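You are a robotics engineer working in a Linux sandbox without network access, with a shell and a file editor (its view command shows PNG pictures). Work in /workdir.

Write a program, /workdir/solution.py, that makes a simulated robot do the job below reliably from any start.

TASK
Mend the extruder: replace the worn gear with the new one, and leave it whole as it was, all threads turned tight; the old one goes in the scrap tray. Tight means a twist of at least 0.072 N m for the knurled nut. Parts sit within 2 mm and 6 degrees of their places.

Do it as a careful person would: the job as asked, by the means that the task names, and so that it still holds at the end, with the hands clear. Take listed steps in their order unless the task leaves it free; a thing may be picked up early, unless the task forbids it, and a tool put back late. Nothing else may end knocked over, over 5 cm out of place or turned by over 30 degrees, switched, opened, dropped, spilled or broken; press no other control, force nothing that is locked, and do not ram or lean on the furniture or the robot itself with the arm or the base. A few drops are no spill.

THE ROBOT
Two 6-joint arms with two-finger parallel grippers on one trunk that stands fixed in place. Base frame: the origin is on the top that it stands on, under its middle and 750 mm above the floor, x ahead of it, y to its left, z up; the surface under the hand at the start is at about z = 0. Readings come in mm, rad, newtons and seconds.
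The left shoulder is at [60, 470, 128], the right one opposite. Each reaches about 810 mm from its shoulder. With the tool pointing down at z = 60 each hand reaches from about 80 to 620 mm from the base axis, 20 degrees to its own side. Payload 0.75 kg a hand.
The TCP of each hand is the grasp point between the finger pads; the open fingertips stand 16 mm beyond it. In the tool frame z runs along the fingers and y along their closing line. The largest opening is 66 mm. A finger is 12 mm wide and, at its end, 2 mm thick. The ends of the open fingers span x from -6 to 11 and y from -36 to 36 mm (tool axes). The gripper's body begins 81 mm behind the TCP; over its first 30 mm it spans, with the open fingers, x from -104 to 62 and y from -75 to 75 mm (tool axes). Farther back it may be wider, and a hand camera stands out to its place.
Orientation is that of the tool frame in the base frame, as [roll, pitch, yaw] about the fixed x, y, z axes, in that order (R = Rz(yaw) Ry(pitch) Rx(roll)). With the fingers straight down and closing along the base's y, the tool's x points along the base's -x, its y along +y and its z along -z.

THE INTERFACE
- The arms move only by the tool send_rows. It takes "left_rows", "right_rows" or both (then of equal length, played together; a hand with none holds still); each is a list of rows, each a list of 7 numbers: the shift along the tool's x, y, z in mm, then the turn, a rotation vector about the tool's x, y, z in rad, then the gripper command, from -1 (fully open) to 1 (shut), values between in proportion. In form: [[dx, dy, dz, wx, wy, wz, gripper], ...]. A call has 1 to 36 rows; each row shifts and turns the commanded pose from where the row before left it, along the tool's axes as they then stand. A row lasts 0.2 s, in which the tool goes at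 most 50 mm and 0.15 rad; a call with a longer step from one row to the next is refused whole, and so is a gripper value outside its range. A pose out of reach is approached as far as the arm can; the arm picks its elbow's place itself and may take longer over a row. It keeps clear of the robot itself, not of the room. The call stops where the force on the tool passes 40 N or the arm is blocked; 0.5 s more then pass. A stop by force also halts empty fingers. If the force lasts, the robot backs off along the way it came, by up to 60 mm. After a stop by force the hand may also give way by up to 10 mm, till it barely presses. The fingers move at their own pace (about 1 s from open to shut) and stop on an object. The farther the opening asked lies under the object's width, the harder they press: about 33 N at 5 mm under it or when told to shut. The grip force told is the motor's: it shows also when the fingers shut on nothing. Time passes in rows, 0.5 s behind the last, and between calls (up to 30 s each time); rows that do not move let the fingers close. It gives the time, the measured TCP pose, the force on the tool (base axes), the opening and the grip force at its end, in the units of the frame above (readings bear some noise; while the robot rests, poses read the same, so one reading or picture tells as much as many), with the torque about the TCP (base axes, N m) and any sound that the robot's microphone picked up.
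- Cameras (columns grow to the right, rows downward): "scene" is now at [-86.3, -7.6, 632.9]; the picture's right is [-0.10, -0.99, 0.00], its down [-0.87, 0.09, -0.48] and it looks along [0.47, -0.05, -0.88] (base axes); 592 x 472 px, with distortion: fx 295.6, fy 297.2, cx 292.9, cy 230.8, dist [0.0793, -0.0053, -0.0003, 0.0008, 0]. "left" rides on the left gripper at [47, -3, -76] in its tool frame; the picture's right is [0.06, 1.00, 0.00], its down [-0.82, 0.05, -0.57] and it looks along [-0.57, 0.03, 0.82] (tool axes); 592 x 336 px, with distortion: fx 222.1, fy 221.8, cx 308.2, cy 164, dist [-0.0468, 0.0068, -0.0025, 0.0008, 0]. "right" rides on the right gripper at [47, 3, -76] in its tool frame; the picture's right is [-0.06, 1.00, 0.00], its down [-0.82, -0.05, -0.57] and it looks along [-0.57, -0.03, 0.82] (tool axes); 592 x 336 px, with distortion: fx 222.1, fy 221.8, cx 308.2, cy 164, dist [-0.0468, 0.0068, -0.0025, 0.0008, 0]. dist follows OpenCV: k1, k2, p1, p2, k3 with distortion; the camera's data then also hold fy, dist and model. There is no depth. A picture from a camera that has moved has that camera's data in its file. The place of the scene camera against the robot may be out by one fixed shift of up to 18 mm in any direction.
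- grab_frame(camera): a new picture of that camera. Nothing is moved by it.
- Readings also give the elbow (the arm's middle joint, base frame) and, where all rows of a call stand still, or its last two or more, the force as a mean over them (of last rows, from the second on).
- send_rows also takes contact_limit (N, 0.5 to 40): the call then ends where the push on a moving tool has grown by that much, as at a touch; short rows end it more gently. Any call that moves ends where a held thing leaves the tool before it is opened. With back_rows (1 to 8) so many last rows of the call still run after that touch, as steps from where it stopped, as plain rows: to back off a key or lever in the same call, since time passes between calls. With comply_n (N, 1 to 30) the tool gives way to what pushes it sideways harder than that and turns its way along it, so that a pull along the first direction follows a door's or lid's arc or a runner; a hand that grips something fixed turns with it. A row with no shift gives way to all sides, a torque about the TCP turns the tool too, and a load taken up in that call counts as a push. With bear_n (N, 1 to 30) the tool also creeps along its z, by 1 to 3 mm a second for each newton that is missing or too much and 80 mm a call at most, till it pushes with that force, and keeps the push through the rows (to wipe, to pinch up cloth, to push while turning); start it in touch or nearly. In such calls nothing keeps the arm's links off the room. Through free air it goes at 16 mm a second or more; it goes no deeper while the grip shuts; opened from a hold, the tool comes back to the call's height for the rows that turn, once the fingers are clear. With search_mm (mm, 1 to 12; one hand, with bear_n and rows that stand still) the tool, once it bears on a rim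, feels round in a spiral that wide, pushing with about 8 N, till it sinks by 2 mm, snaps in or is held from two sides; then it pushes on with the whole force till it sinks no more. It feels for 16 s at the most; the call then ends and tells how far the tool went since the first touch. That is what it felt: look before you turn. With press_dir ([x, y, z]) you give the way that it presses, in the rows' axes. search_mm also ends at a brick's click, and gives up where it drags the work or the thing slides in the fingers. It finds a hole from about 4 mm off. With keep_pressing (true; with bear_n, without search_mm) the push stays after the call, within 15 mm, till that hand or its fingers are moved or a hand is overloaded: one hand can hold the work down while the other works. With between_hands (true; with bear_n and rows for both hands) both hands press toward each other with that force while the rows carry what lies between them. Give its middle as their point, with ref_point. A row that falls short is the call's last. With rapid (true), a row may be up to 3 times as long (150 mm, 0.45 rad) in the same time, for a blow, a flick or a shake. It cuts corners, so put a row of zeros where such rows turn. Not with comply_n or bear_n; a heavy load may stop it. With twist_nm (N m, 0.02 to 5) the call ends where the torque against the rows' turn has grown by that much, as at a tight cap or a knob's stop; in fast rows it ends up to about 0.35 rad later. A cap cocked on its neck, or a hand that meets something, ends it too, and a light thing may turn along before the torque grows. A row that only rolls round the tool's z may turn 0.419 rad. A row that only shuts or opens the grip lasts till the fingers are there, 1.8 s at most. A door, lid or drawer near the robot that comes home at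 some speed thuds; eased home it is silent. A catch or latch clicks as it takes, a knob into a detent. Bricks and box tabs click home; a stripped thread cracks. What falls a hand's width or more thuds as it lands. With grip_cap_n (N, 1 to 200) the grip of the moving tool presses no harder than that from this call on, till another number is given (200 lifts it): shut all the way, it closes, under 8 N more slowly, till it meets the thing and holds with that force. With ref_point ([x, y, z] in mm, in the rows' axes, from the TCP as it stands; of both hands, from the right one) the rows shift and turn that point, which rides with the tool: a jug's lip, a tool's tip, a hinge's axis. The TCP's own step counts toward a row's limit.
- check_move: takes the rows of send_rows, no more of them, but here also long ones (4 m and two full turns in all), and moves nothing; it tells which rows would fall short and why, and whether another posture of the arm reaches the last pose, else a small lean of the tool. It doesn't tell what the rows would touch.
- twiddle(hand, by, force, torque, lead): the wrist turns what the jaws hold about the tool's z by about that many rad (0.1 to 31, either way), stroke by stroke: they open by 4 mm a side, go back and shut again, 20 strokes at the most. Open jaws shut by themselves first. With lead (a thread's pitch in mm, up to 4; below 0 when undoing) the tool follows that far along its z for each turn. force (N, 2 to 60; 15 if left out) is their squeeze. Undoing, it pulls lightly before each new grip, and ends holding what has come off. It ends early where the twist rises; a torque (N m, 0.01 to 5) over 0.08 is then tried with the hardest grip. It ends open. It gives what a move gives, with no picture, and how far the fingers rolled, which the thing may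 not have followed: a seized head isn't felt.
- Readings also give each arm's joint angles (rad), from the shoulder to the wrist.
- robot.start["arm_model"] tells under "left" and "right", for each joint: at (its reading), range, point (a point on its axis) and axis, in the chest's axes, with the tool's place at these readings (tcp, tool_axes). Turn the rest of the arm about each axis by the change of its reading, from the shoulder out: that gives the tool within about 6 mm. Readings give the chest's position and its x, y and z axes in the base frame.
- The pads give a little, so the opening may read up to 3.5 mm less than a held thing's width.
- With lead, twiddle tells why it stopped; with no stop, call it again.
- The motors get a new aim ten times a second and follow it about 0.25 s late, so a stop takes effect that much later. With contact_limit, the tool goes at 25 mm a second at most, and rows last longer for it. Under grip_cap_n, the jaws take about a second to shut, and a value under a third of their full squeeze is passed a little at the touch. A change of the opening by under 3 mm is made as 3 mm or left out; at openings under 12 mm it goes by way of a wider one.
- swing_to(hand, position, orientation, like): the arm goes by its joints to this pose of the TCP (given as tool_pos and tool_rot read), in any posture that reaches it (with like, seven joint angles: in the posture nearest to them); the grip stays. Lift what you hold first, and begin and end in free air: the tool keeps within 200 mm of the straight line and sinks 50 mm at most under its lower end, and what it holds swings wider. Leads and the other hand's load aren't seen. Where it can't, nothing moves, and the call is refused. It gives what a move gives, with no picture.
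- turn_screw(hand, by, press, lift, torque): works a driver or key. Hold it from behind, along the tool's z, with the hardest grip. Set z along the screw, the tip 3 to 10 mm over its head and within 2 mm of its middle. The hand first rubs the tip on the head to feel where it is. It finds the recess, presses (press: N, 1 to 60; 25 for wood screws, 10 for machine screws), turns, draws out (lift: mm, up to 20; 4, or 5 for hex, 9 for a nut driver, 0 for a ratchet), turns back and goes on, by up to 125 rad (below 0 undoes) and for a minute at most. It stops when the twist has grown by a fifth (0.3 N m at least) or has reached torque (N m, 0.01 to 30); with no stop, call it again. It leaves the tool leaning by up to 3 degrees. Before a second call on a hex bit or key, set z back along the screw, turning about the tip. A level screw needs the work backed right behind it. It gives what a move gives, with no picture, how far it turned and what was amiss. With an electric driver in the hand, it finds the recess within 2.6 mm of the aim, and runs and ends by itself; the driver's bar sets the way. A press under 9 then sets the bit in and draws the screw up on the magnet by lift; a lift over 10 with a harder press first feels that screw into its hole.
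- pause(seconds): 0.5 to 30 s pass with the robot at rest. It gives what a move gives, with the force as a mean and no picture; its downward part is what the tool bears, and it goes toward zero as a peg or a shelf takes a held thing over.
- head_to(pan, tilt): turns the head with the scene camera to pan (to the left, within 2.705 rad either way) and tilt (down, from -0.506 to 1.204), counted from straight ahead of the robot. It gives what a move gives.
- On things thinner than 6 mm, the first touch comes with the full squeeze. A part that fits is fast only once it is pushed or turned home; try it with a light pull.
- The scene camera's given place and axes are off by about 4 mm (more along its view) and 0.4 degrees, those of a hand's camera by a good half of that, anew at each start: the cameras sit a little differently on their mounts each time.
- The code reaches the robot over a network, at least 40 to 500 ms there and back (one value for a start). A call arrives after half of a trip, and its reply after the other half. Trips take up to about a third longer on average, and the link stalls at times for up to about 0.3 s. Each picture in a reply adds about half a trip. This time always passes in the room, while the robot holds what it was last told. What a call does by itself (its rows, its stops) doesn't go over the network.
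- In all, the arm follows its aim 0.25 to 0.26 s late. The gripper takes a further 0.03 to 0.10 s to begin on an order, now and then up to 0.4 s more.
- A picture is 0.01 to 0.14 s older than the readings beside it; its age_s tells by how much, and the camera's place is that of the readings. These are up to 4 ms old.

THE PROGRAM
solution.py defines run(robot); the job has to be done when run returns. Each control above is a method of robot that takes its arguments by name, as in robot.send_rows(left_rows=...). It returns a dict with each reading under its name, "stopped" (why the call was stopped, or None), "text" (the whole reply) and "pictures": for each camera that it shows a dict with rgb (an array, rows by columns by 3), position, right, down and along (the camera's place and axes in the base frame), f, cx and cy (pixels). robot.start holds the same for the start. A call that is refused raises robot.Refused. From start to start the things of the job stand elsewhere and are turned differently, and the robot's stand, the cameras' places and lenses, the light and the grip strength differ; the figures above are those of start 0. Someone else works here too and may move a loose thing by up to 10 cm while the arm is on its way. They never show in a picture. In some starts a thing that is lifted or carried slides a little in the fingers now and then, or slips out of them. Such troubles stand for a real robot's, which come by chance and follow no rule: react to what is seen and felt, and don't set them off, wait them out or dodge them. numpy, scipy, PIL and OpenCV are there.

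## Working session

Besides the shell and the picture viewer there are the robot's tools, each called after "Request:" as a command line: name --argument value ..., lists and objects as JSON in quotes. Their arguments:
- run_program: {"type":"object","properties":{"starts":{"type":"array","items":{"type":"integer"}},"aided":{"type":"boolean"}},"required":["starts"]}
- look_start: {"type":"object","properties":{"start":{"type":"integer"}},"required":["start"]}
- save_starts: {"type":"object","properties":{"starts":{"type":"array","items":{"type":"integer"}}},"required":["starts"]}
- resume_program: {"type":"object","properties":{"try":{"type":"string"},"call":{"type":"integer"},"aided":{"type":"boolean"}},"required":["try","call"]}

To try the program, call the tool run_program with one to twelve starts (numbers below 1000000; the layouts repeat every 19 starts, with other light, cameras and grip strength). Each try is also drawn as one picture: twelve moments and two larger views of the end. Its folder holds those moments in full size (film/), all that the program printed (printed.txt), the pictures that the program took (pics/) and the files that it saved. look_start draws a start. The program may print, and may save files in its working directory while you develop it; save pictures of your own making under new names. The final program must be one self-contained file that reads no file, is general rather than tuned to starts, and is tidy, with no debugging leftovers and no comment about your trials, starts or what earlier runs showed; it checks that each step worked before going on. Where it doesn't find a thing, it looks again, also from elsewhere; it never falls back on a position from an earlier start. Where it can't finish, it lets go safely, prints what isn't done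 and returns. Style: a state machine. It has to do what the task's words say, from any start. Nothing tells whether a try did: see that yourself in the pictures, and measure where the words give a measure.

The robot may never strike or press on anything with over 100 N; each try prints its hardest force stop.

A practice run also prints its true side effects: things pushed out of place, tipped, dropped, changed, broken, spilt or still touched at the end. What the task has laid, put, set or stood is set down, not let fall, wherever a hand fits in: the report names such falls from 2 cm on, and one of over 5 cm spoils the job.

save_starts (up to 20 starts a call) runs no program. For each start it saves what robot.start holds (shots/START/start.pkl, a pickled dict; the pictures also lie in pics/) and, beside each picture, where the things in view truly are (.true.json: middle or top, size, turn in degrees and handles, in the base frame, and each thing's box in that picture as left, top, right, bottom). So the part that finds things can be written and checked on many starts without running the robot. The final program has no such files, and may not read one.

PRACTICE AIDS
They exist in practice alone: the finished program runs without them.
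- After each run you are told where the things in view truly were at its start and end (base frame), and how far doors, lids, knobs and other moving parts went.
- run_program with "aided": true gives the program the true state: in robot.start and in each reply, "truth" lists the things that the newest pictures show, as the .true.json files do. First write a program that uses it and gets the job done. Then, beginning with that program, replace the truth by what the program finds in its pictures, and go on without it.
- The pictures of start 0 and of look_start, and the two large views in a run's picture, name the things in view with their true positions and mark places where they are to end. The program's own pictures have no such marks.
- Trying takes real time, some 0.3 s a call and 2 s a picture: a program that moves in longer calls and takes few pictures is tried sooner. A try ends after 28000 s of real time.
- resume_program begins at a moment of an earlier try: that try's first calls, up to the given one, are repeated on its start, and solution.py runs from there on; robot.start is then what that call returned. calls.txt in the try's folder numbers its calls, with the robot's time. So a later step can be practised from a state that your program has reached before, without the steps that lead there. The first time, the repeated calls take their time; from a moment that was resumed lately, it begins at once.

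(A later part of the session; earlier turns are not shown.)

```bash
cd /workdir; ls; cmp solution.py tmp/solution_047.py && echo same; wc -l dev/job.py solution.py; ls runs | tail -20
```

```text
dev
pics
runs
shots
solution.py
src
start0
tmp
same
  2057 dev/job.py
  2040 solution.py
  4097 total
047_start112
047_start113
047_start114
047_start115
047_start116
047_start117
047_start118
047_start119
047_start120
047_start121
047_start122
047_start123
048_start123
049_start123
050_start117
050_start118
050_start120
050_start123
050_start55
050_start74
```

```bash
cd /workdir; diff tmp/solution_047.py dev/job.py; cat tmp/probe_harness.py
```

```text
532a533
> WRIST = np.array([0, 0, -200])
675c676
<         corners, wrist = app(T, BODY), app(T, [0, 0, -200])
---
>         corners, wrist = app(T, BODY), app(T, WRIST)
787a789,794
>     def drawn_in(self, T):
>         """T, moved level toward the shoulder as far as it takes to keep the elbow bent."""
>         x, y, z = app(T, WRIST) - self.shoulder
>         excess = max(np.hypot(x, y) - np.sqrt((STRETCH + 5) ** 2 - z ** 2), 0)
>         return pose(p=-excess * unit(np.array([x, y, 0]))) @ T
> 
793c800
<                 q = self.chain.solve(T, q)
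---
>                 q = self.chain.solve(self.drawn_in(T), q)
986c993
< STROKE_GAP = 28
---
> STROKE_GAP = 35                                             # as clear of the nut in the fingers as of the other one
988a996,997
> NIP = 0.2                                                   # a last turn, since a stop turns the nut back a little
> STEADYING = np.array([0, 0, -7])                            # the push that keeps the extruder from turning along
1004c1013
<         self.place = None                               # where it was last, while it is missing
---
>         self.place, self.yaw = None, 0.0                # where and how it was last, while it is missing
1009,1010c1018,1020
<     def lose(self, place, is_upset=True):
<         self.mounted, self.tight, self.pose, self.place = False, False, None, place
---
>     def lose(self, T, is_upset=True):
>         self.mounted, self.tight, self.pose = False, False, None
>         self.place, self.yaw = app(T, self.middle), yaw_of(T)
1015c1025
<         yaws = [turn([0, 0, a]) for a in np.arange(12) * np.pi / 12]
---
>         yaws = [turn([0, 0, self.yaw + a]) for a in np.arange(-6, 6) * np.pi / 12]
1313c1323
<         part.lose(p, False)
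---
>         part.lose(part.pose, False)
1453c1463
<         place = app(part.pose, part.middle)
---
>         before = part.pose
1472c1482
<             part.lose(place)
---
>             part.lose(before)
1475c1485
<                 self.dead_ends.append(place)
---
>                 self.dead_ends.append(part.place)
1525c1535
<             part.lose(p)
---
>             part.lose(upright(p, yaw_of(T)))
1572,1573c1582,1586
<         """Lowers the held part over its shaft or studs as far as it goes with a light push."""
<         arm, entry = self.right, 3 if part in self.nuts else 6
---
>         """Lowers the held part over its shaft or studs as far as it goes with a light push.
> 
>         A nut sinks only a few mm, so it first feels with its rim how high the stud's tip is.
>         """
>         arm, entry = self.right, 2.6 if part in self.nuts else 6
1578,1579c1591
<         self.inspect(lambda: over(STUD_TIP + 28))
<         for attempt, miss in enumerate(((0, 0), (0, 0), (1, 0), (-1, 0), (0, 1), (0, -1))):
---
>         def lower(aside, tip, within=0.4):
1582,1585c1594,1596
<             arm.settle(over(part.tip + 2) @ shift(*miss), 0.4, 3)
<             arm.glide(-4 - entry, 1)
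<             if self.height() < part.tip - entry + 0.15 * attempt:
<                 break
---
>             arm.settle(over(tip + 2) @ shift(*aside), within, 3)
>             arm.glide(-5 - entry, 1)
>             height = self.height()
1587c1598,1602
<         else:
---
>             return height
> 
>         self.inspect(lambda: over(STUD_TIP + 28))
>         tip = lower((0, 5), part.tip + 1, 0.8) if part in self.nuts else part.tip
>         if all(lower(aside, tip) > tip - entry for aside in ((0, 0), (0, 0), (1, 0), (-1, 0), (0, 1), (0, -1))):
1593c1608
<             if self.height() < part.seat[2] + THREAD_LENGTH + 1.5:
---
>             if self.height() - tip < part.seat[2] - part.tip + THREAD_LENGTH + 1.5:
1737c1752
<             arm.go(grip(3, yaw_of(here)))
---
>             arm.settle(grip(3, yaw_of(here)), 1.5)
1745c1760
<             arm.load(np.array([0, 0, -7]))
---
>             arm.load(STEADYING)
1809c1824
<                     return part.lose(self.dead_ends[-1], False)
---
>                     return part.lose(T, False)
1916c1931
<         nut = next(nut for nut in self.nuts if nut.mounted and not nut.tight)
---
>         arm, nut = self.right, next(nut for nut in self.nuts if nut.mounted and not nut.tight)
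1922a1938,1939
>                 arm.load(STEADYING)
>                 arm.roll(NIP, 0.06)
1924c1941
<                 return self.right.back_off(STROKE_GAP)
---
>                 return arm.back_off(STROKE_GAP)
1935c1952
<                 part.lose(app(self.frame, part.seat))
---
>                 part.lose(self.pose_of(part))
1955c1972
<                 part.lose(arm.tool()[:3, 3])
---
>                 part.lose(arm.tool() @ arm.hold)
1959c1976
<                 arm.back_off(max(arm.gap + 8, STROKE_GAP) if arm.command == 1 else arm.gap)
---
>                 arm.back_off(max(arm.gap, 20) + 8 if arm.command == 1 else arm.gap)
import sys,os;sys.path.insert(0,'/workdir/dev')
import wrap as W
from job import *
def probe(j):
    arm=j.right;R=W.R
    def rel(nut):
        R.grab_frame(camera='right');T=W.tr('extruder','knurled nut');e=[t for t in T if t[0]=='extruder'];p=app(j.frame,nut.seat)
        n=sorted((t for t in T if t[0]!='extruder'),key=lambda t:apart(t[1],p))
        return (n[0][2]-e[0][2]) if n and e else np.nan
    for nut in j.nuts:
        low,span=arm.sweep(j.at_seat(nut,0)[:3,3]);h=low+span/2+0.3
        grip=lambda up=0:j.at_seat(nut,h-yaw_of(j.frame),up)
        arm.open(STROKE_GAP);j.inspect(lambda:grip(28));arm.settle(grip(14),1.2)
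        free=[]
        for k in range(4):arm.roll(0.03,0.03);free.append(R.last['right_moment'][2])
        arm.settle(grip(14),1.2);arm.settle(grip(),0.7,5);arm.shut(18,HARD);arm.load(np.array([0,0,-7]))
        a0=rel(nut);out=[]
        for k in range(9):
            arm.roll(0.015 if k<4 else 0.03,0.03);m=R.last['right_moment'][2];d=(arm.sent-arm.q)[5]
            out.append((m,round(d*10.4,3),float((a0-rel(nut)+180)%360-180)))
        W.say('PROBE free',free,'(moment, J6 torque, nut deg)',out)
        arm.load(np.zeros(3));arm.back_off(STROKE_GAP)
def run(robot): W.main(robot, faults=(), limit=2700, then=probe)
```

```bash
cd /workdir; sed -n 975,1330p dev/job.py
```

```text
        last = sightings[-1][1]
        start = np.r_[self.offset, last[:2, 3], 0, yaw_of(last), np.zeros(6)]
        result = least_squares(residuals, start, x_scale='jac', loss='soft_l1')
        if np.median(np.abs(result.fun)) > 1.5:
            raise Trouble(f'the views of the {self.side} hand do not agree')
        self.offset, self.surveyed = result.x[:6], True
        T, self.eye = unknowns(result.x)
        return T


# ---------------------------------------------------------------- the job

GOOD_FIT, FAIR_FIT = 0.65, 0.55                             # shares of a model's edges that the picture bears out
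LIKE_ENOUGH = 0.8                                           # the likeness at which a small part counts as seen
HOLD_SPREAD = np.array([0.004, 0.04, 0.004, 3, 0.4, 2])     # how a part may lie in the fingers, in the tool's axes
SEAT_SPREAD = np.array([0.003, 0.003, 0.003, 0.2, 0.2, 3])  # and how on its shaft or studs
POST_GRIP = 66                                              # the height at which the left hand holds a post
POST_LEAN = np.radians(70)
STROKE_GAP = 35                                             # as clear of the nut in the fingers as of the other one
DRAG = 0.12                                                 # how far the extruder turns along with the tightening
SEATED_TWIST, TIGHT_TWISTS = 0.05, (0.12, 0.1)              # N m; the stop comes some 0.02 before the nut has them
NIP = 0.2                                                   # a last turn, since a stop turns the nut back a little
STEADYING = np.array([0, 0, -7])                            # the push that keeps the extruder from turning along
MOST_VISITS, MOST_TROUBLES = 30, 8                          # in any one state


class Part:
    """A part that comes off. Its frame is under its middle; the TCP takes it grip above that."""

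    def __init__(self, name, shape, width, grip, seat, tip, yaws):
        self.name, self.shape, self.width, self.grip = name, shape, width, grip
        self.seat, self.tip = np.array(seat), tip       # its place on the extruder, and the top of what it goes over
        self.yaws = yaws                                # headings, in the extruder's frame, in which the fingers fit
        self.middle = np.array([0, 0, shape()[0].z1 / 2])
        self.is_round, self.must_stand = width < 20, True
        self.mounted = self.tight = self.is_upset = False
        self.lift = 0.0                                 # how far it is above its seat while mounted
        self.pose = None                                # how it lies while loose
        self.place, self.yaw = None, 0.0                # where and how it was last, while it is missing

    def mount(self, lift):
        self.mounted, self.is_upset, self.lift = True, False, lift if lift > 1.5 else 0.0

    def lose(self, T, is_upset=True):
        self.mounted, self.tight, self.pose = False, False, None
        self.place, self.yaw = app(T, self.middle), yaw_of(T)
        self.is_upset |= is_upset

    def stances(self, p):
        """The poses in which it can stand at p; once it is upset, also those in which it can lie there."""
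        yaws = [turn([0, 0, self.yaw + a]) for a in np.arange(-6, 6) * np.pi / 12]
        turns = [np.eye(3)] if self.is_round else yaws
        if self.is_round and self.is_upset:
            turns += [turn([np.pi, 0, 0])] + [R @ R @ turn([0, np.pi / 2, 0]) for R in yaws]
        return [pose(R, p + (self.middle if R[2, 2] ** 2 > 0.5 else [0, 0, self.width / 2]) - R @ self.middle)
                for R in turns]

    def corners(self):
        return np.vstack([solid.corners for solid in self.shape()])

    def is_tipped(self):
        return bool(self.pose[2, 2] < 0.99)

    def floor(self, T):
        """The height of what it rests on in the pose T."""
        return app(T, self.corners())[:, 2].min()

    def is_taken_low(self, T):
        """True if the fingers, in the tool pose T, take it from right down on what it rests on."""
        return T[2, 2] > -0.99 or self.is_tipped() or not self.is_round

    def grips(self):
        """The tool poses that take it as it lies, each with the width that the fingers meet."""
        R, middle = self.pose[:3, :3], app(self.pose, self.middle)
        height = middle[2] - self.floor(self.pose)
        if abs(R[2, 2]) > 0.7:
            lines = [(R @ [np.cos(a), np.sin(a), 0], self.width) for a in (ALL_ROUND if self.is_round else self.yaws)]
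        else:
            lines = [(sign * line, width) for sign in (1, -1)
                     for line, width in ((np.cross(R[:, 2], [0, 0, 1]), self.width), (R[:, 2], 2 * self.middle[2]))]
        for line, width in lines:
            y = unit(line * [1, 1, 0])
            x = np.cross([0, 0, 1], y)
            for lean, aside in [(lean, 0) for lean in LEANS] + [(0, -6), (0, 6)] * self.is_tipped():
                axes = np.c_[x, y, np.cross(x, y)] @ turn([0, -lean, 0])
                inside = [2, 0, self.grip - self.middle[2]]
                if self.is_taken_low(axes):
                    inside = [3.6 + aside, 0, 16 - (height - 5 * abs(np.sin(lean))) / np.cos(lean)]
                yield pose(axes, middle - axes @ inside), width

    def righting(self, hold):
        """The lean of the hand with which the held part is put down, and how far from upright that leaves it."""
        tilt = np.arctan2(-hold[0, 2], -hold[2, 2]) if abs(hold[1, 2]) < 0.7 else np.pi / 2
        lean = np.clip(tilt, LEANS[0], LEANS[-1])
        helps = abs(tilt - lean) < 0.2 or self.must_stand and abs(abs(tilt) - np.pi / 2) > 0.3
        return helps * lean, tilt - helps * lean


class Job:
    def __init__(self, robot):
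        self.robot = robot
        self.mishaps = (Trouble, robot.Refused, cv2.error, np.linalg.LinAlgError)
        self.right, self.left = self.arms = Arm(robot, 'right'), Arm(robot, 'left')
        self.right.other, self.left.other = self.left, self.right
        between_posts = np.radians([45, 225, 33, 57, 213, 237])
        self.nuts = [Part('knurled nut', nut_shape, 18, 21, [*stud, NUT_SEAT], STUD_TIP, ALL_ROUND) for stud in STUDS]
        self.cover = Part('cover', cover_shape, 42, 17.7, [0, 0, COVER_SEAT], STUD_TIP, np.arange(4) * np.pi / 2)
        self.worn = Part('worn gear', worn_gear_shape, 18, 25.5, [0, 0, GEAR_SEAT], SHAFT_TIP, between_posts)
        self.new = Part('new gear', new_gear_shape, 18, 25.5, [0, 0, GEAR_SEAT], SHAFT_TIP, between_posts)
        self.parts = [*self.nuts, self.cover, self.worn, self.new]
        for part in self.parts[:4]:
            part.mounted = True
        self.worn.must_stand = False
        self.frame = self.scrap = self.holding = self.first_view = None
        self.first_yaw = 0.0
        self.scene_error = np.zeros(3)
        self.checked = False
        self.changes, self.dead_ends, self.failed_grips = [], [], []
        self.visits, self.troubles = Counter(), Counter()

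    # ---- what is where

    def missing(self):
        return [part for part in self.parts
                if not part.mounted and part.pose is None and all(arm.part is not part for arm in self.arms)]

    def loose(self):
        return [part for part in self.parts if part.pose is not None]

    def awkward(self):
        """The loose parts that have tipped over, or lie on or next to the extruder."""
        return [part for part in self.loose()
                if part.must_stand and part.is_tipped() or apart(part.pose[:3, 3], self.frame[:3, 3]) < 80]

    def topmost(self):
        """The mounted parts that nothing covers."""
        layers = self.nuts, [self.cover], [self.worn, self.new]
        return next(filter(None, ([part for part in layer if part.mounted] for layer in layers)), [])

    def pose_of(self, part):
        return self.frame @ shift(*part.seat) @ shift(z=part.lift) if part.mounted else part.pose

    def is_scrapped(self):
        gear = self.worn
        return gear.pose is not None and np.abs(app(inv(self.scrap) @ gear.pose, gear.middle)[:2]).max() < 40

    def roomy_side(self):
        """A point on the bench, well away from the extruder, where a hand can lean."""
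        return np.array([160, self.frame[1, 3] + 150])

    # ---- looking

    def scene(self):
        picture = self.robot.grab_frame(camera='scene')['pictures']['scene']
        axes = turn(rotvec(np.array([picture['right'], picture['down'], picture['along']]).T))
        view = View(picture, pose(axes, picture['position'] - self.scene_error))
        for arm in self.arms:
            arm.hide_in(view)
        return view

    def bench_view(self):
        """The scene with the hands stood back and the extruder left out."""
        self.stand_both_back()
        view = self.scene()
        for solid in self.extruder_shape(*self.parts):
            view.hide(solid.corners * [1.1, 1.1, 1], self.frame)
        return view

    def extruder_shape(self, *others):
        solids = body_shape()
        for part in self.parts:
            if part.mounted or part in others:
                solids += part.shape(*(part.seat + [0, 0, part.lift]))
        return solids

    def extruder_shapes(self):
        """How the extruder may look: a missing cover may have fallen back on it."""
        return [self.extruder_shape()] + [self.extruder_shape(self.cover)] * (self.cover in self.missing())

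    def set_frame(self, T):
        top = app(T, [0, 0, 80])
        self.frame = upright(top - [0, 0, 80], yaw_of(T))
        self.right.posts['extruder'] = self.left.posts['extruder'] = (top, 40, 112)

    def overviews(self):
        """Pictures of the bench from ever new places: the scene camera's, then the hands' from high up."""
        self.stand_both_back()
        yield self.scene(), LEVEL
        for arm in self.arms:
            p = np.array([LANE, 230 * arm.sign, 230])
            for aside in (0, 2, -2):
                arm.travel(hand(p, arm.bearing(p) + aside))
                yield arm.look(), FREE
            self.stand_back(arm)

    def find_large(self, name, shapes, z, smallest, largest):
        """The rough pose of a thing that shows a red patch of this size at height z."""
        for view, spread in self.overviews():
            fits = [view.find(shape, [upright(p, yaw) for yaw in np.arange(36) * np.pi / 18], 25, spread)
                    for p in view.patches('red', z, smallest, largest) for shape in shapes]
            T, share = max(fits, key=lambda fit: fit[1], default=(None, 0))
            if share > FAIR_FIT:
                return upright([*T[:2, 3], 0], yaw_of(T))
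        raise Trouble(f'the {name} is nowhere to be seen')

    def survey(self, arm, shape, guess, height):
        """Looks at a thing from many sides, which sets the arm's offsets and its camera's place. Returns its pose."""
        top, T, views, sightings = np.array([0, 0, height]), guess, [], []
        low, span = arm.sweep(app(guess, top + [0, 0, 60]), 13)
        for share, ahead, aside, up in ((0.5, -20, 0, 85), (0.5, 0, 0, 55), (0.25, -10, 35, 60), (0, 0, 0, 55),
                                        (0.25, -10, -35, 60), (0.5, -45, 0, 65), (0.75, 0, 20, 55), (1, -10, 0, 55)):
            heading = low + share * span
            p = app(T, top) + turn([0, 0, heading]) @ [ahead, aside, up + max(70 - height, 0)]
            target = max((hand(p - [back, 0, 0], heading) for back in (0, 15, 30, 45)),
                         key=lambda target: min(arm.room(target), 10))
            if views and arm.room(target) < 10:
                continue
            arm.travel(target)
            arm.droop += 0.7 * (arm.q - arm.aim)
            views.append(arm.look())
            seen, fit = views[-1].find(shape, [T], 15, FREE) if sightings else (T, 0)
            if fit < GOOD_FIT:
                seen, fit = views[-1].find(shape, [T @ upright([0, 0, 0], a) for a in np.arange(-3, 4) * 0.1], 70, FREE)
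            if fit > GOOD_FIT:
                T = seen
                sightings.append((views[-1], seen))
        if len(sightings) < 5:
            raise Trouble(f'the {arm.side} hand gets too few good views')
        arm.balance = np.median([view.balance for view in views], 0)
        arm.fit_eye(views)
        return arm.fit_offsets(sightings, top, yaw_of(guess))

    def measure_hold(self, arm, view):
        """Sees how the part lies in the fingers, and hides it from other fits in this view."""
        tool, shape = arm.tool(), arm.part.shape()
        T, share = view.fit(shape, tool @ arm.hold, HOLD_SPREAD, tool[:3, :3])
        if share < GOOD_FIT:
            slides = [nudged(np.eye(4), np.array([0, pitch, 0, x, 0, z]), PAD) @ arm.hold
                      for pitch in (0, -0.15, 0.15) for x in (0, -4, 4) for z in (0, 4, 8)]
            fits = [view.fit(shape, tool @ hold, HOLD_SPREAD, tool[:3, :3]) for hold in slides]
            T, share = max([(T, share + 0.15), *fits], key=lambda fit: fit[1])
        if share > FAIR_FIT:
            arm.hold = inv(tool) @ T
        view.hide(arm.part.corners() * [1.1, 1.1, 1], tool @ arm.hold)

    def glance(self):
        """Looks at the extruder from where the right hand is. Returns the view, or None if it does not show."""
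        arm, shapes = self.right, self.extruder_shapes()
        view = arm.look()
        if arm.part:
            self.measure_hold(arm, view)
        if self.holding:
            view.hide(BOTH_FINGERS, self.at_post(self.frame, *self.holding))
        guess = upright([*self.frame[:2, 3], 0], yaw_of(self.frame))
        fits = [view.fit(shape, guess, LEVEL) for shape in shapes]
        fits += [view.find(shape, [guess], 12, LEVEL) for shape in shapes]
        if max(share for _, share in fits) < GOOD_FIT:
            guesses = [guess @ upright([0, 0, 0], a) for a in np.arange(-6, 7) * 0.1]
            fits += [view.find(shape, guesses, 25, LEVEL) for shape in shapes]
        T, share = max(fits, key=lambda fit: fit[1])
        if share < FAIR_FIT:
            return None
        self.set_frame(T)
        return view

    def inspect(self, over):
        """Looks at the extruder from the tool pose over(), which depends on where the extruder stands."""
        for _ in range(3):
            before = self.frame
            self.right.travel(over())
            view = self.glance()
            if view is None:
                raise Trouble('the extruder is not where it was')
            if apart(self.frame[:3, 3], before[:3, 3]) < 5:
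                return view
        raise Trouble('the extruder does not stay put')

    def lift_seen(self, part):
        """Looks for the part on its shaft or studs, from up to three sides: how far above its seat, or None."""
        over = [*part.seat[:2], max(part.seat[2], COVER_SEAT) + 55]
        shape, spread, least = part.shape(), SEAT_SPREAD, GOOD_FIT
        if part is self.new:
            shape, spread, least = NEW_GEAR_FACE, SEAT_SPREAD + [0, 0, 0, 0.5, 0.5, 0], FAIR_FIT
        low, span = self.right.sweep(app(self.frame, over), 14)
        for heading in (low + span / 2, low, low + span):
            view = self.inspect(lambda: hand(app(self.frame, over), heading) @ shift(x=8))
            seat = self.frame @ shift(*part.seat)
            T, share = max((view.fit(shape, seat @ shift(z=lift), spread)
                            for lift in np.arange(0, part.tip - part.seat[2] - 3, 2.5)), key=lambda fit: fit[1])
            x, y, lift = app(inv(seat), T[:3, 3])
            if share > least and np.hypot(x, y) < 2 and lift > -2.5:
                return lift
        return None

    def sight_tray(self):
        """Looks at the scrap tray from above with the left hand."""
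        arm = self.left
        arm.travel(arm.facing(app(self.scrap, [0, 0, 90])))
        T, share = arm.look().find(SCRAP_SHAPE, [self.scrap], 15, STANDING)
        self.scrap = T if share > FAIR_FIT else None
        if self.scrap is None:
            raise Trouble('the scrap tray is not where it was')

    def viewpoint(self, arm, p, z, former=()):
        """The tool pose at height z that shows p best, from another side than the former views. None if none does."""
        shape, choices = self.extruder_shape(), []
        for heading in ALL_ROUND:
            for back in range(0, 161, 20):
                T = hand([*p[:2], z], heading) @ shift(x=back)
                T[2, 3] = max(z, CRUISE) if apart(T[:3, 3], self.frame[:3, 3]) < 80 else z
                if arm.reaches(T[:3, 3]) and arm.room(T) > 15:
                    eye, aim = app(inv(self.frame), [(T @ arm.eye)[:3, 3], p])
                    is_hidden = first_hits(shape, eye, (aim - eye)[None])[1][0] < 0.95
                    turns = [abs(wrap(heading - yaw_of(view.camera @ inv(arm.eye)))) for view in former]
                    choices.append((arm.merit(T) - back + 40 * min([1.5, *turns]) - 100 * is_hidden, T))
                    break
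        return max(choices, key=lambda choice: choice[0], default=(0, None))[1]

    def look_closely(self, arm, p, former=()):
        """A view of a loose part whose middle is at p."""
        T = self.viewpoint(arm, p, p[2] + 50, former)
        if T is None:
            raise Trouble(f'the {arm.side} hand has no room for a look')
        arm.travel(T)
        return arm.look()

    def hide_others(self, view, part):
        """Leaves out of the view the known parts that could be taken for this one."""
        for other in self.loose() + [other for other in self.topmost() if other.is_round]:
            if other is not part:
                view.hide(other.corners() * [1.1, 1.1, 1], self.pose_of(other))

    def spot(self, arm, part):
        """Looks at a loose part from close by, and notes its pose."""
        misses = []
        for _ in range(4):
            p = app(part.pose, part.middle)
            view = self.look_closely(arm, p, misses)
            self.hide_others(view, part)
            T = surest([view], part.shape(), [(part.pose, 6, LIKE_ENOUGH - 0.2), (part.pose, 25, LIKE_ENOUGH - 0.08)])
            if T is not None:
                part.pose = T
                if apart(app(T, part.middle), p) < 6:
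                    return
            elif misses:
                break
            else:
                misses.append(view)
        part.lose(part.pose, False)
        raise Trouble(f'the {part.name} is not where it was')

    def likely_places(self, part):
        """Where a part may be: on the spares tray, at a change, where it was, where its colour is, anywhere."""
        def nearest(places):
            return sorted(places, key=lambda p: apart(p, self.frame[:3, 3] if part.place is None else part.place))
```

```bash
cd /workdir; sed -n 1330,1700p dev/job.py
```

```text
        view = self.bench_view()
        self.changes = view.changes(self.first_view)
        changed = nearest(filter(self.is_unclaimed, self.changes))
        blobs = view.match(part.shape()[:1], upright([120, 0, 0]), 400, 150)
        coloured = list(filter(self.is_unclaimed, (app(T, part.middle) for merit, T in blobs if merit > 0.05)))
        round_extruder = nearest(app(self.frame, np.c_[box(-55, 55, -45, 45), np.full(4, 9)]))
        trays = view.patches('green', TRAY_FLOOR, 8000, 25000)
        first = trays if part.place is None else [*changed[:4], part.place, *round_extruder]
        return [*first, *coloured[:8], *changed, *nearest(bench_grid(100).reshape(-1, 3) + [50, 20, 9])]

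    def has_changed(self, p):
        return any(apart(p, there) < 20 for there in self.changes)

    def is_unclaimed(self, p):
        """True if a part can rest at p, nothing known is there, and it was no dead end twice."""
        is_open = BENCH_FRONT < p[0] < BACK_ROW - 15 and abs(p[1]) < BENCH_SIDE and apart(p, MAST) > 55
        can_rest = apart(p, self.frame[:3, 3]) < 27 if p[2] > PLATE_TOP else is_open or self.has_changed(p)
        if not can_rest or sum(apart(p, there) < 10 for there in self.dead_ends) > 1:
            return False
        things = [(self.extruder_shape(), self.frame, 1)] + [(part.shape(), part.pose, 4) for part in self.loose()]
        return all(distance_to(shape, app(inv(T), [p])) > margin for shape, T, margin in things)

    def leads(self, view, part, near):
        """Where the part may stand, and how far off: on the extruder, at the place itself, where its colour shows."""
        def floor(p):
            is_on_foot = (np.abs(app(inv(self.frame), p)[:2]) < [45, 35]).all()
            return FOOT_TOP if is_on_foot else TRAY_FLOOR * view.is_on_tray(p, 0.8 * part.width)

        near = near * [1, 1, 0]
        if part.is_upset and apart(near, self.frame[:3, 3]) < 70:
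            top = STUD_TIP if part is self.cover else NUT_SEAT if self.cover.mounted else PLATE_TOP
            yield app(self.frame, [0, 0, top]), 28
        if self.is_unclaimed(near + [0, 0, floor(near)] + part.middle):
            yield near + [0, 0, floor(near)], 25
        for merit, T in view.match(part.shape()[:1], upright(near), 100, 4):
            p = view.point_at(view.project(app(T, part.middle)), floor(T[:3, 3]) + part.middle[2])
            if merit > 0.15 and self.is_unclaimed(p):
                yield p - part.middle, 13

    def recognise(self, views, part, leads, least):
        """The pose in which the part shows at one of the leads, however it lies. None if it does not."""
        for view in views:
            self.hide_others(view, part)
        guesses = [(T, radius, least - 0.08 * self.has_changed(p)) for p, radius in leads for T in part.stances(p)]
        return surest(views, part.shape(), guesses, self.is_unclaimed)

    def identify(self, part, T, finder):
        """Looks from close by whether the part is at about T, where the arm finder saw it, and how it lies."""
        p, views = app(T, part.middle), []
        arm = self.arm_for(p)
        lead = np.r_[p[:2], part.floor(T)], 10 if arm is finder else 22
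        for count in (3,) if part.is_upset else (1, 3):
            while len(views) < count:
                views.append(self.look_closely(arm, p, views))
            part.pose = self.recognise(views, part, [lead], LIKE_ENOUGH - 0.1 * (count > 1))
            if part.pose is not None:
                break
        if part is self.new and part.is_upset and part.pose is not None:
            shape = part.shape()
            fits = [view.fit(shape, part.pose, STANDING)[0] for view in views]
            teeth, hub = (np.prod([view.roughness(T, 8.8, np.arange(4) + z) for view, T in zip(views, fits)])
                          for z in (2, 12))
            if hub > teeth:
                part.pose = nudged(part.pose, np.array([np.pi, 0, 0, 0, 0, 0]), part.middle)

    def free_places(self, part, near, arms):
        """Bare places for the part at which these arms have room, the ones close to near first."""
        grid, room, on_tray = (a[::4, ::4] for a in self.scene().free_room())
        grid[..., 2] = TRAY_FLOOR * on_tray
        usable = (room > part.width / 2 + 18) & (grid[..., 0] > 10 + 60 * part.is_upset)
        cost = np.linalg.norm(grid[..., :2] - near[:2], axis=2) - np.minimum(room, 50)
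        cost += 100 * on_tray * (len(arms) == 1)
        others = [other.pose[:3, 3] for other in self.loose() if other is not part]
        places = [p for p in grid[usable][np.argsort(cost[usable])] if apart(p, self.frame[:3, 3]) > 85
                  and all(apart(p, other) > 60 for other in others) and all(arm.reaches(p) for arm in arms)]
        return (p for need in (25, 10) for p in places
                if all(arm.room(arm.facing(p + [0, 0, part.grip])) > need for arm in arms))

    # ---- handling

    def at_seat(self, part, yaw, up=0.0):
        """The tool pose that holds the part so far above its seat."""
        return hand(app(self.frame, part.seat + [0, 0, part.grip + up]), yaw_of(self.frame) + yaw)

    def best_yaw(self, part):
        return yaw_of(self.right.best([self.at_seat(part, yaw) for yaw in part.yaws])) - yaw_of(self.frame)

    def take(self, arm, part, T, width=None):
        """Shuts the fingers on the part, whose pose is T."""
        arm.shut(width or part.width)
        hold = inv(arm.tool()) @ T
        askew = np.arctan2(-hold[1, 0], hold[1, 1])
        hold = hold @ upright([0, 0, 0], askew if part.is_round else wrap(4 * askew) / 4)
        arm.part, arm.hold, part.pose = part, shift(y=-app(hold, part.middle)[1]) @ hold, None

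    def choose_grip(self, arm, part, room_later):
        """The grip that keeps clear of other things, has room now and later, and helps to bring the part upright.

        Returns the tool's pose, the width that the fingers meet, and their opening.
        """
        things = [(other.shape(), other.pose) for other in self.loose() if other is not part]
        things.append((self.extruder_shape(), self.frame))
        edges = np.vstack([app(T, solid.edges(np.array([99, 0, 0]))[0]) for shape, T in things for solid in shape])

        def clearance(T, hulls):
            corners = app(T, np.vstack([hull.corners for hull in hulls]))
            return min(distance_to(hulls, app(inv(T), edges)),
                       *(distance_to(shape, app(inv(where), corners)) for shape, where in things))

        grips = []
        for T, width in part.grips():
            ease = min(arm.ease(G, snug=True) for G in (T, T @ shift(z=-35)))
            if ease < 0:
                continue
            hold, ease = inv(T) @ part.pose, min(ease, 35, room_later(yaw_of(T) - yaw_of(part.pose)))
            merit = ease + 8 * min(ease - 10, 0) + 0.6 * np.clip(arm.room(T), -25, 25) - 2 * arm.winding(T)
            merit -= 60 * part.must_stand * abs(part.righting(hold)[1])
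            merit -= (100 if part.is_tipped() else 800) * (1 + T[2, 2])
            merit -= 20 * abs(hold[1, 2]) + 3 * abs(app(hold, part.middle)[0] - 3)
            merit -= 80 * sum(apart(T[:3, 3], G[:3, 3]) < 15 and abs(T[:3, 1] @ G[:3, 1]) > 0.8
                              for G in self.failed_grips)
            for play in (18, 7):
                free = clearance(shift(z=3) @ T, hand_hulls(width, width + play))
                grips.append((merit + play + 40 * min(free, 2.5), T, width, width + play))
        if not grips:
            raise Trouble(f'the hand cannot get at the {part.name}')
        return max(grips, key=lambda grip: grip[0])[1:]

    def pick_up(self, arm, part, room_later=lambda yaw: np.inf):
        arm.open(part.width + 18)
        self.spot(arm, part)
        target, width, gap = self.choose_grip(arm, part, room_later)
        before = part.pose
        try:
            arm.open(gap)
            arm.travel(target @ shift(z=-35))
            if part.is_tipped() or gap < part.width + 18:
                T = surest([arm.look()], part.shape(), [(part.pose, 4, LIKE_ENOUGH)])
                if T is not None:
                    target, part.pose = pose(p=app(T, part.middle) - app(part.pose, part.middle)) @ target, T
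            above = shift(z=6 * part.is_taken_low(target)) @ target
            arm.settle(above @ shift(z=-14), min(1.5, (gap - width) / 10))
            arm.settle(above, 0.8, 4)
            if part.is_taken_low(target):
                arm.glide(-9, 1.5)
                arm.relax()
            self.take(arm, part, part.pose, width)
            if not arm.glide(9, 3):
                raise Trouble(f'what was taken for the {part.name} is fast')
        except Trouble:
            arm.part = None
            part.lose(before)
            self.failed_grips.append(target)
            if arm.gap < 5:
                self.dead_ends.append(part.place)
            raise
        arm.rise(target[2, 3] + 25)

    def fetch(self, arm, part, **options):
        """Gets a loose part into this hand; from beyond its reach the other hand brings it over."""
        if apart(part.pose[:3, 3], arm.shoulder) > REACH:
            self.stand_both_back()
            places = self.free_places(part, np.array([190, 0]), self.arms)
            self.pick_up(arm.other, part)
            self.put_down(arm.other, places)
            if part.pose is None:
                raise Trouble(f'the {part.name} may have rolled')
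        self.stand_back(arm.other)
        self.pick_up(arm, part, **options)
        if part.must_stand and arm.hold[2, 2] > -0.95:
            raise Trouble(f'the {part.name} is not upright in the fingers')

    def put_down(self, arm, places):
        """Stands the held part on the first place with room. Held too far aslant, it is left to tip onto a face."""
        part = arm.part

        def over(z, heading):
            lean, short = part.righting(arm.hold)
            T = hand([0, 0, 0], heading) @ pose(turn([0, -lean, 0]))
            return pose(p=p + part.middle + [0, 0, z + 4 * bool(short)] - app(T @ arm.hold, part.middle)) @ T

        def has_room(heading):
            T = over(0, heading)
            if arm.ease(T) < 10 or arm.slack(over(30, heading)) < 10:
                return False
            x, y, z = (T @ arm.hold)[:3, 2]
            next_grips = (leaning(p + part.middle, np.arctan2(y, x) + a, LEANS[k]) for a, k in ((0, 0), (np.pi, -1)))
            return z > 0.75 or not part.must_stand or any(arm.ease(G) > 20 for G in next_grips)

        for p in places:
            headings = list(filter(has_room, ALL_ROUND))
            if headings:
                break
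        else:
            raise Trouble(f'there is no free place for the {part.name}')
        heading = max(headings, key=lambda heading: arm.merit(over(0, heading)))
        arm.travel(over(30, heading))
        self.measure_hold(arm, arm.look())
        arm.settle(over(6, heading), 1.5)
        if arm.glide(-24):
            raise Trouble(f'the {part.name} finds no ground')
        arm.relax()
        T = arm.tool() @ arm.hold
        if T[2, 2] < 0.98 or part.is_upset:
            part.lose(upright(p, yaw_of(T)))
        else:
            part.pose = upright([*T[:2, 3], p[2]], yaw_of(T))
        arm.back_off(part.width + 16)

    def stand_back(self, arm):
        p = np.array([190, 340 * arm.sign, 200])
        if np.linalg.norm(arm.aimed()[:3, 3] - p) > 20:
            arm.travel(hand(p, arm.bearing(p)))

    def stand_both_back(self):
        for arm in self.arms:
            self.stand_back(arm)

    def arm_for(self, p):
        """The arm that is nearer to p. The other one stands back."""
        arm = min(self.arms, key=lambda arm: apart(p, arm.shoulder) - 50 * (arm is self.right))
        self.stand_back(arm.other)
        return arm

    def height(self):
        """How high the part in the right hand is on the extruder."""
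        return app(inv(self.frame) @ self.right.tool() @ self.right.hold, [0, 0, 0])[2]

    def grasp(self, part, yaw, deeper=0):
        """Takes hold of a part on the extruder."""
        arm = self.right
        arm.open(part.width + (6 if deeper else 12))
        self.inspect(lambda: self.at_seat(part, yaw, 45))
        target = self.at_seat(part, yaw, part.lift) @ shift(x=-4 if deeper else -2)
        arm.settle(shift(z=max(part.tip - part.seat[2], 14)) @ target, 1.2)
        arm.settle(target, 0.7, 5)
        if not arm.glide(-deeper, 1.5):
            arm.relax()
        self.take(arm, part, self.pose_of(part))

    def draw_off(self, part, limit=LIGHT):
        """Lifts the part in the fingers straight off the extruder. False if it does not follow a light pull."""
        arm = self.right
        if not (arm.glide(6, 1.5, limit) and arm.glide(part.tip + 3 - self.height(), 3, limit + 2)):
            arm.relax()
            return False
        part.mounted, part.lift = False, 0.0
        arm.rise(CRUISE)
        return True

    def slide_on(self, part, yaw):
        """Lowers the held part over its shaft or studs as far as it goes with a light push.

        A nut sinks only a few mm, so it first feels with its rim how high the stud's tip is.
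        """
        arm, entry = self.right, 2.6 if part in self.nuts else 6

        def over(z):
            return self.frame @ upright([*part.seat[:2], z], yaw) @ inv(arm.hold)

        def lower(aside, tip, within=0.4):
            arm.settle(over(part.tip + 7), 1.2)
            self.glance()
            arm.settle(over(tip + 2) @ shift(*aside), within, 3)
            arm.glide(-5 - entry, 1)
            height = self.height()
            arm.relax()
            return height

        self.inspect(lambda: over(STUD_TIP + 28))
        tip = lower((0, 5), part.tip + 1, 0.8) if part in self.nuts else part.tip
        if all(lower(aside, tip) > tip - entry for aside in ((0, 0), (0, 0), (1, 0), (-1, 0), (0, 1), (0, -1))):
            raise Trouble(f'the {part.name} does not go on')
        for force in (HARD, SOFT):
            arm.shut(part.width, force)
            if arm.glide(part.seat[2] - self.height() - 14, 2, LIGHT + 2):
                raise Trouble(f'the {part.name} finds no seat')
            if self.height() - tip < part.seat[2] - part.tip + THREAD_LENGTH + 1.5:
                break
            arm.relax()
        part.mount(self.height() - part.seat[2])

    def press(self, part, most):
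        """Presses on the part with the fingertips astride the shaft, until it snaps in or the force is reached."""
        arm, yaw = self.right, self.best_yaw(self.new)

        def astride(up):
            return self.at_seat(part, yaw, up + 2 * part.middle[2] + 16 - part.grip) @ shift(x=-3.6)

        arm.open(10)
        self.inspect(lambda: astride(25))
        arm.settle(astride(max(13, part.lift + 8)), 0.6)
        arm.glide(-6, 3)
        arm.glide(-12 - part.lift)
        arm.aim = arm.q
        for force in range(10, 60, 3):
            if 'snap' in arm.sounds or arm.force[2] > most or (arm.aimed() - arm.tool())[2, 3] > 8:
                break
            arm.load(np.array([0, 0, -force]))
        arm.back_off(10)

    def swivel(self, angle):
        """Turns the extruder on the bench by the cover in the fingers."""
        arm = self.right
        arm.relax()
        before = yaw_of(arm.tool())
        arm.roll(-angle, 0.06)
        self.set_frame(self.frame @ upright([0, 0, 0], wrap(yaw_of(arm.tool()) - before)))
        arm.relax()

    def swivel_room(self, yaw, angle):
        """The room that the hand has on the cover, at this heading in the extruder's frame, in a turn by angle."""
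        arm, T = self.right, self.at_seat(self.cover, yaw)
        stops = 300 * (WRIST_RANGE - abs(arm.unwound(T) + angle - arm.bearing(T[:3, 3])))
        return min(stops, *(arm.room(self.at_seat(self.cover, yaw + a)) for a in np.linspace(0, angle, 5)))

    # ---- holding down

    @staticmethod
    def at_post(frame, stud, heading, back=-1.5, up=0.0, lean=POST_LEAN):
        """The left tool's pose with the fingertips round a post, or so far back and up from there."""
        return leaning(app(frame, [*stud, POST_GRIP + up]) - turn([0, 0, heading]) @ [back, 0, 0], heading, lean)

    def way_to_post(self, frame, stud, heading):
        """The poses through which the left hand comes: over the bench, for a look, in front of the post, at it."""
        return [hand([170, 50, 170], heading), self.at_post(frame, stud, heading, 70, 65, np.radians(35)),
                self.at_post(frame, stud, heading, 45, 15), self.at_post(frame, stud, heading)]

    def plan_hold(self, turns):
        """The best of these turns of the extruder, with the post and the headings of the left and the right hand."""
        plans = []
        for angle in turns:
            frame = self.frame @ upright([0, 0, 0], angle)
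            for stud in STUDS:
                inward = np.arctan2(-stud[1], -stud[0])
                yaws = inward + np.radians([12, 0, -12])
                rooms = [min(self.right.room(self.at_seat(self.worn, yaw + angle)), 25) - k
                         for k, yaw in enumerate(yaws)]
                for aslant in np.radians([-36, -30, -24, -18, -12, 12, 18, 24, 30, 36]):
                    heading = self.left.bearing(app(frame, [*stud, 0])) + aslant
                    skew = abs(wrap(heading - yaw_of(frame) - inward))
                    if skew < 0.4:
                        room = min(25, *(self.left.room(T) for T in self.way_to_post(frame, stud, heading)[1:]))
                        merit = room + max(rooms) - 10 * abs(angle) - 5 * bool(angle) - 4 * abs(aslant) - 80 * skew ** 2
                        plans.append((merit, angle, stud, heading, yaws[int(np.argmax(rooms))]))
        if not plans:
            raise Trouble('the left hand cannot get at a post')
        return max(plans, key=lambda plan: plan[0])[1:]

    def hold_down(self, stud, heading):
        arm = self.left
        arm.open(20)
        entry, lookout, _, _ = self.way_to_post(self.frame, stud, heading)
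        arm.travel(entry)
        self.holding = stud, heading
        arm.go(lookout)
        frame, share = arm.look().find(self.extruder_shape(), [self.frame], 30, FREE)
        if share < GOOD_FIT:
            raise Trouble('the left hand does not see the extruder')
        _, _, front, there = self.way_to_post(frame, stud, heading)
        arm.settle(front, 3, 20)
        arm.settle(self.at_post(frame, stud, heading, 14), 1.2)
        arm.settle(there, 1, 5)
        arm.open(12)
        if arm.glide(-34, 2):
            raise Trouble('the left hand finds no hold')
        arm.shut(8)
        self.keep_down()

    def keep_down(self):
```

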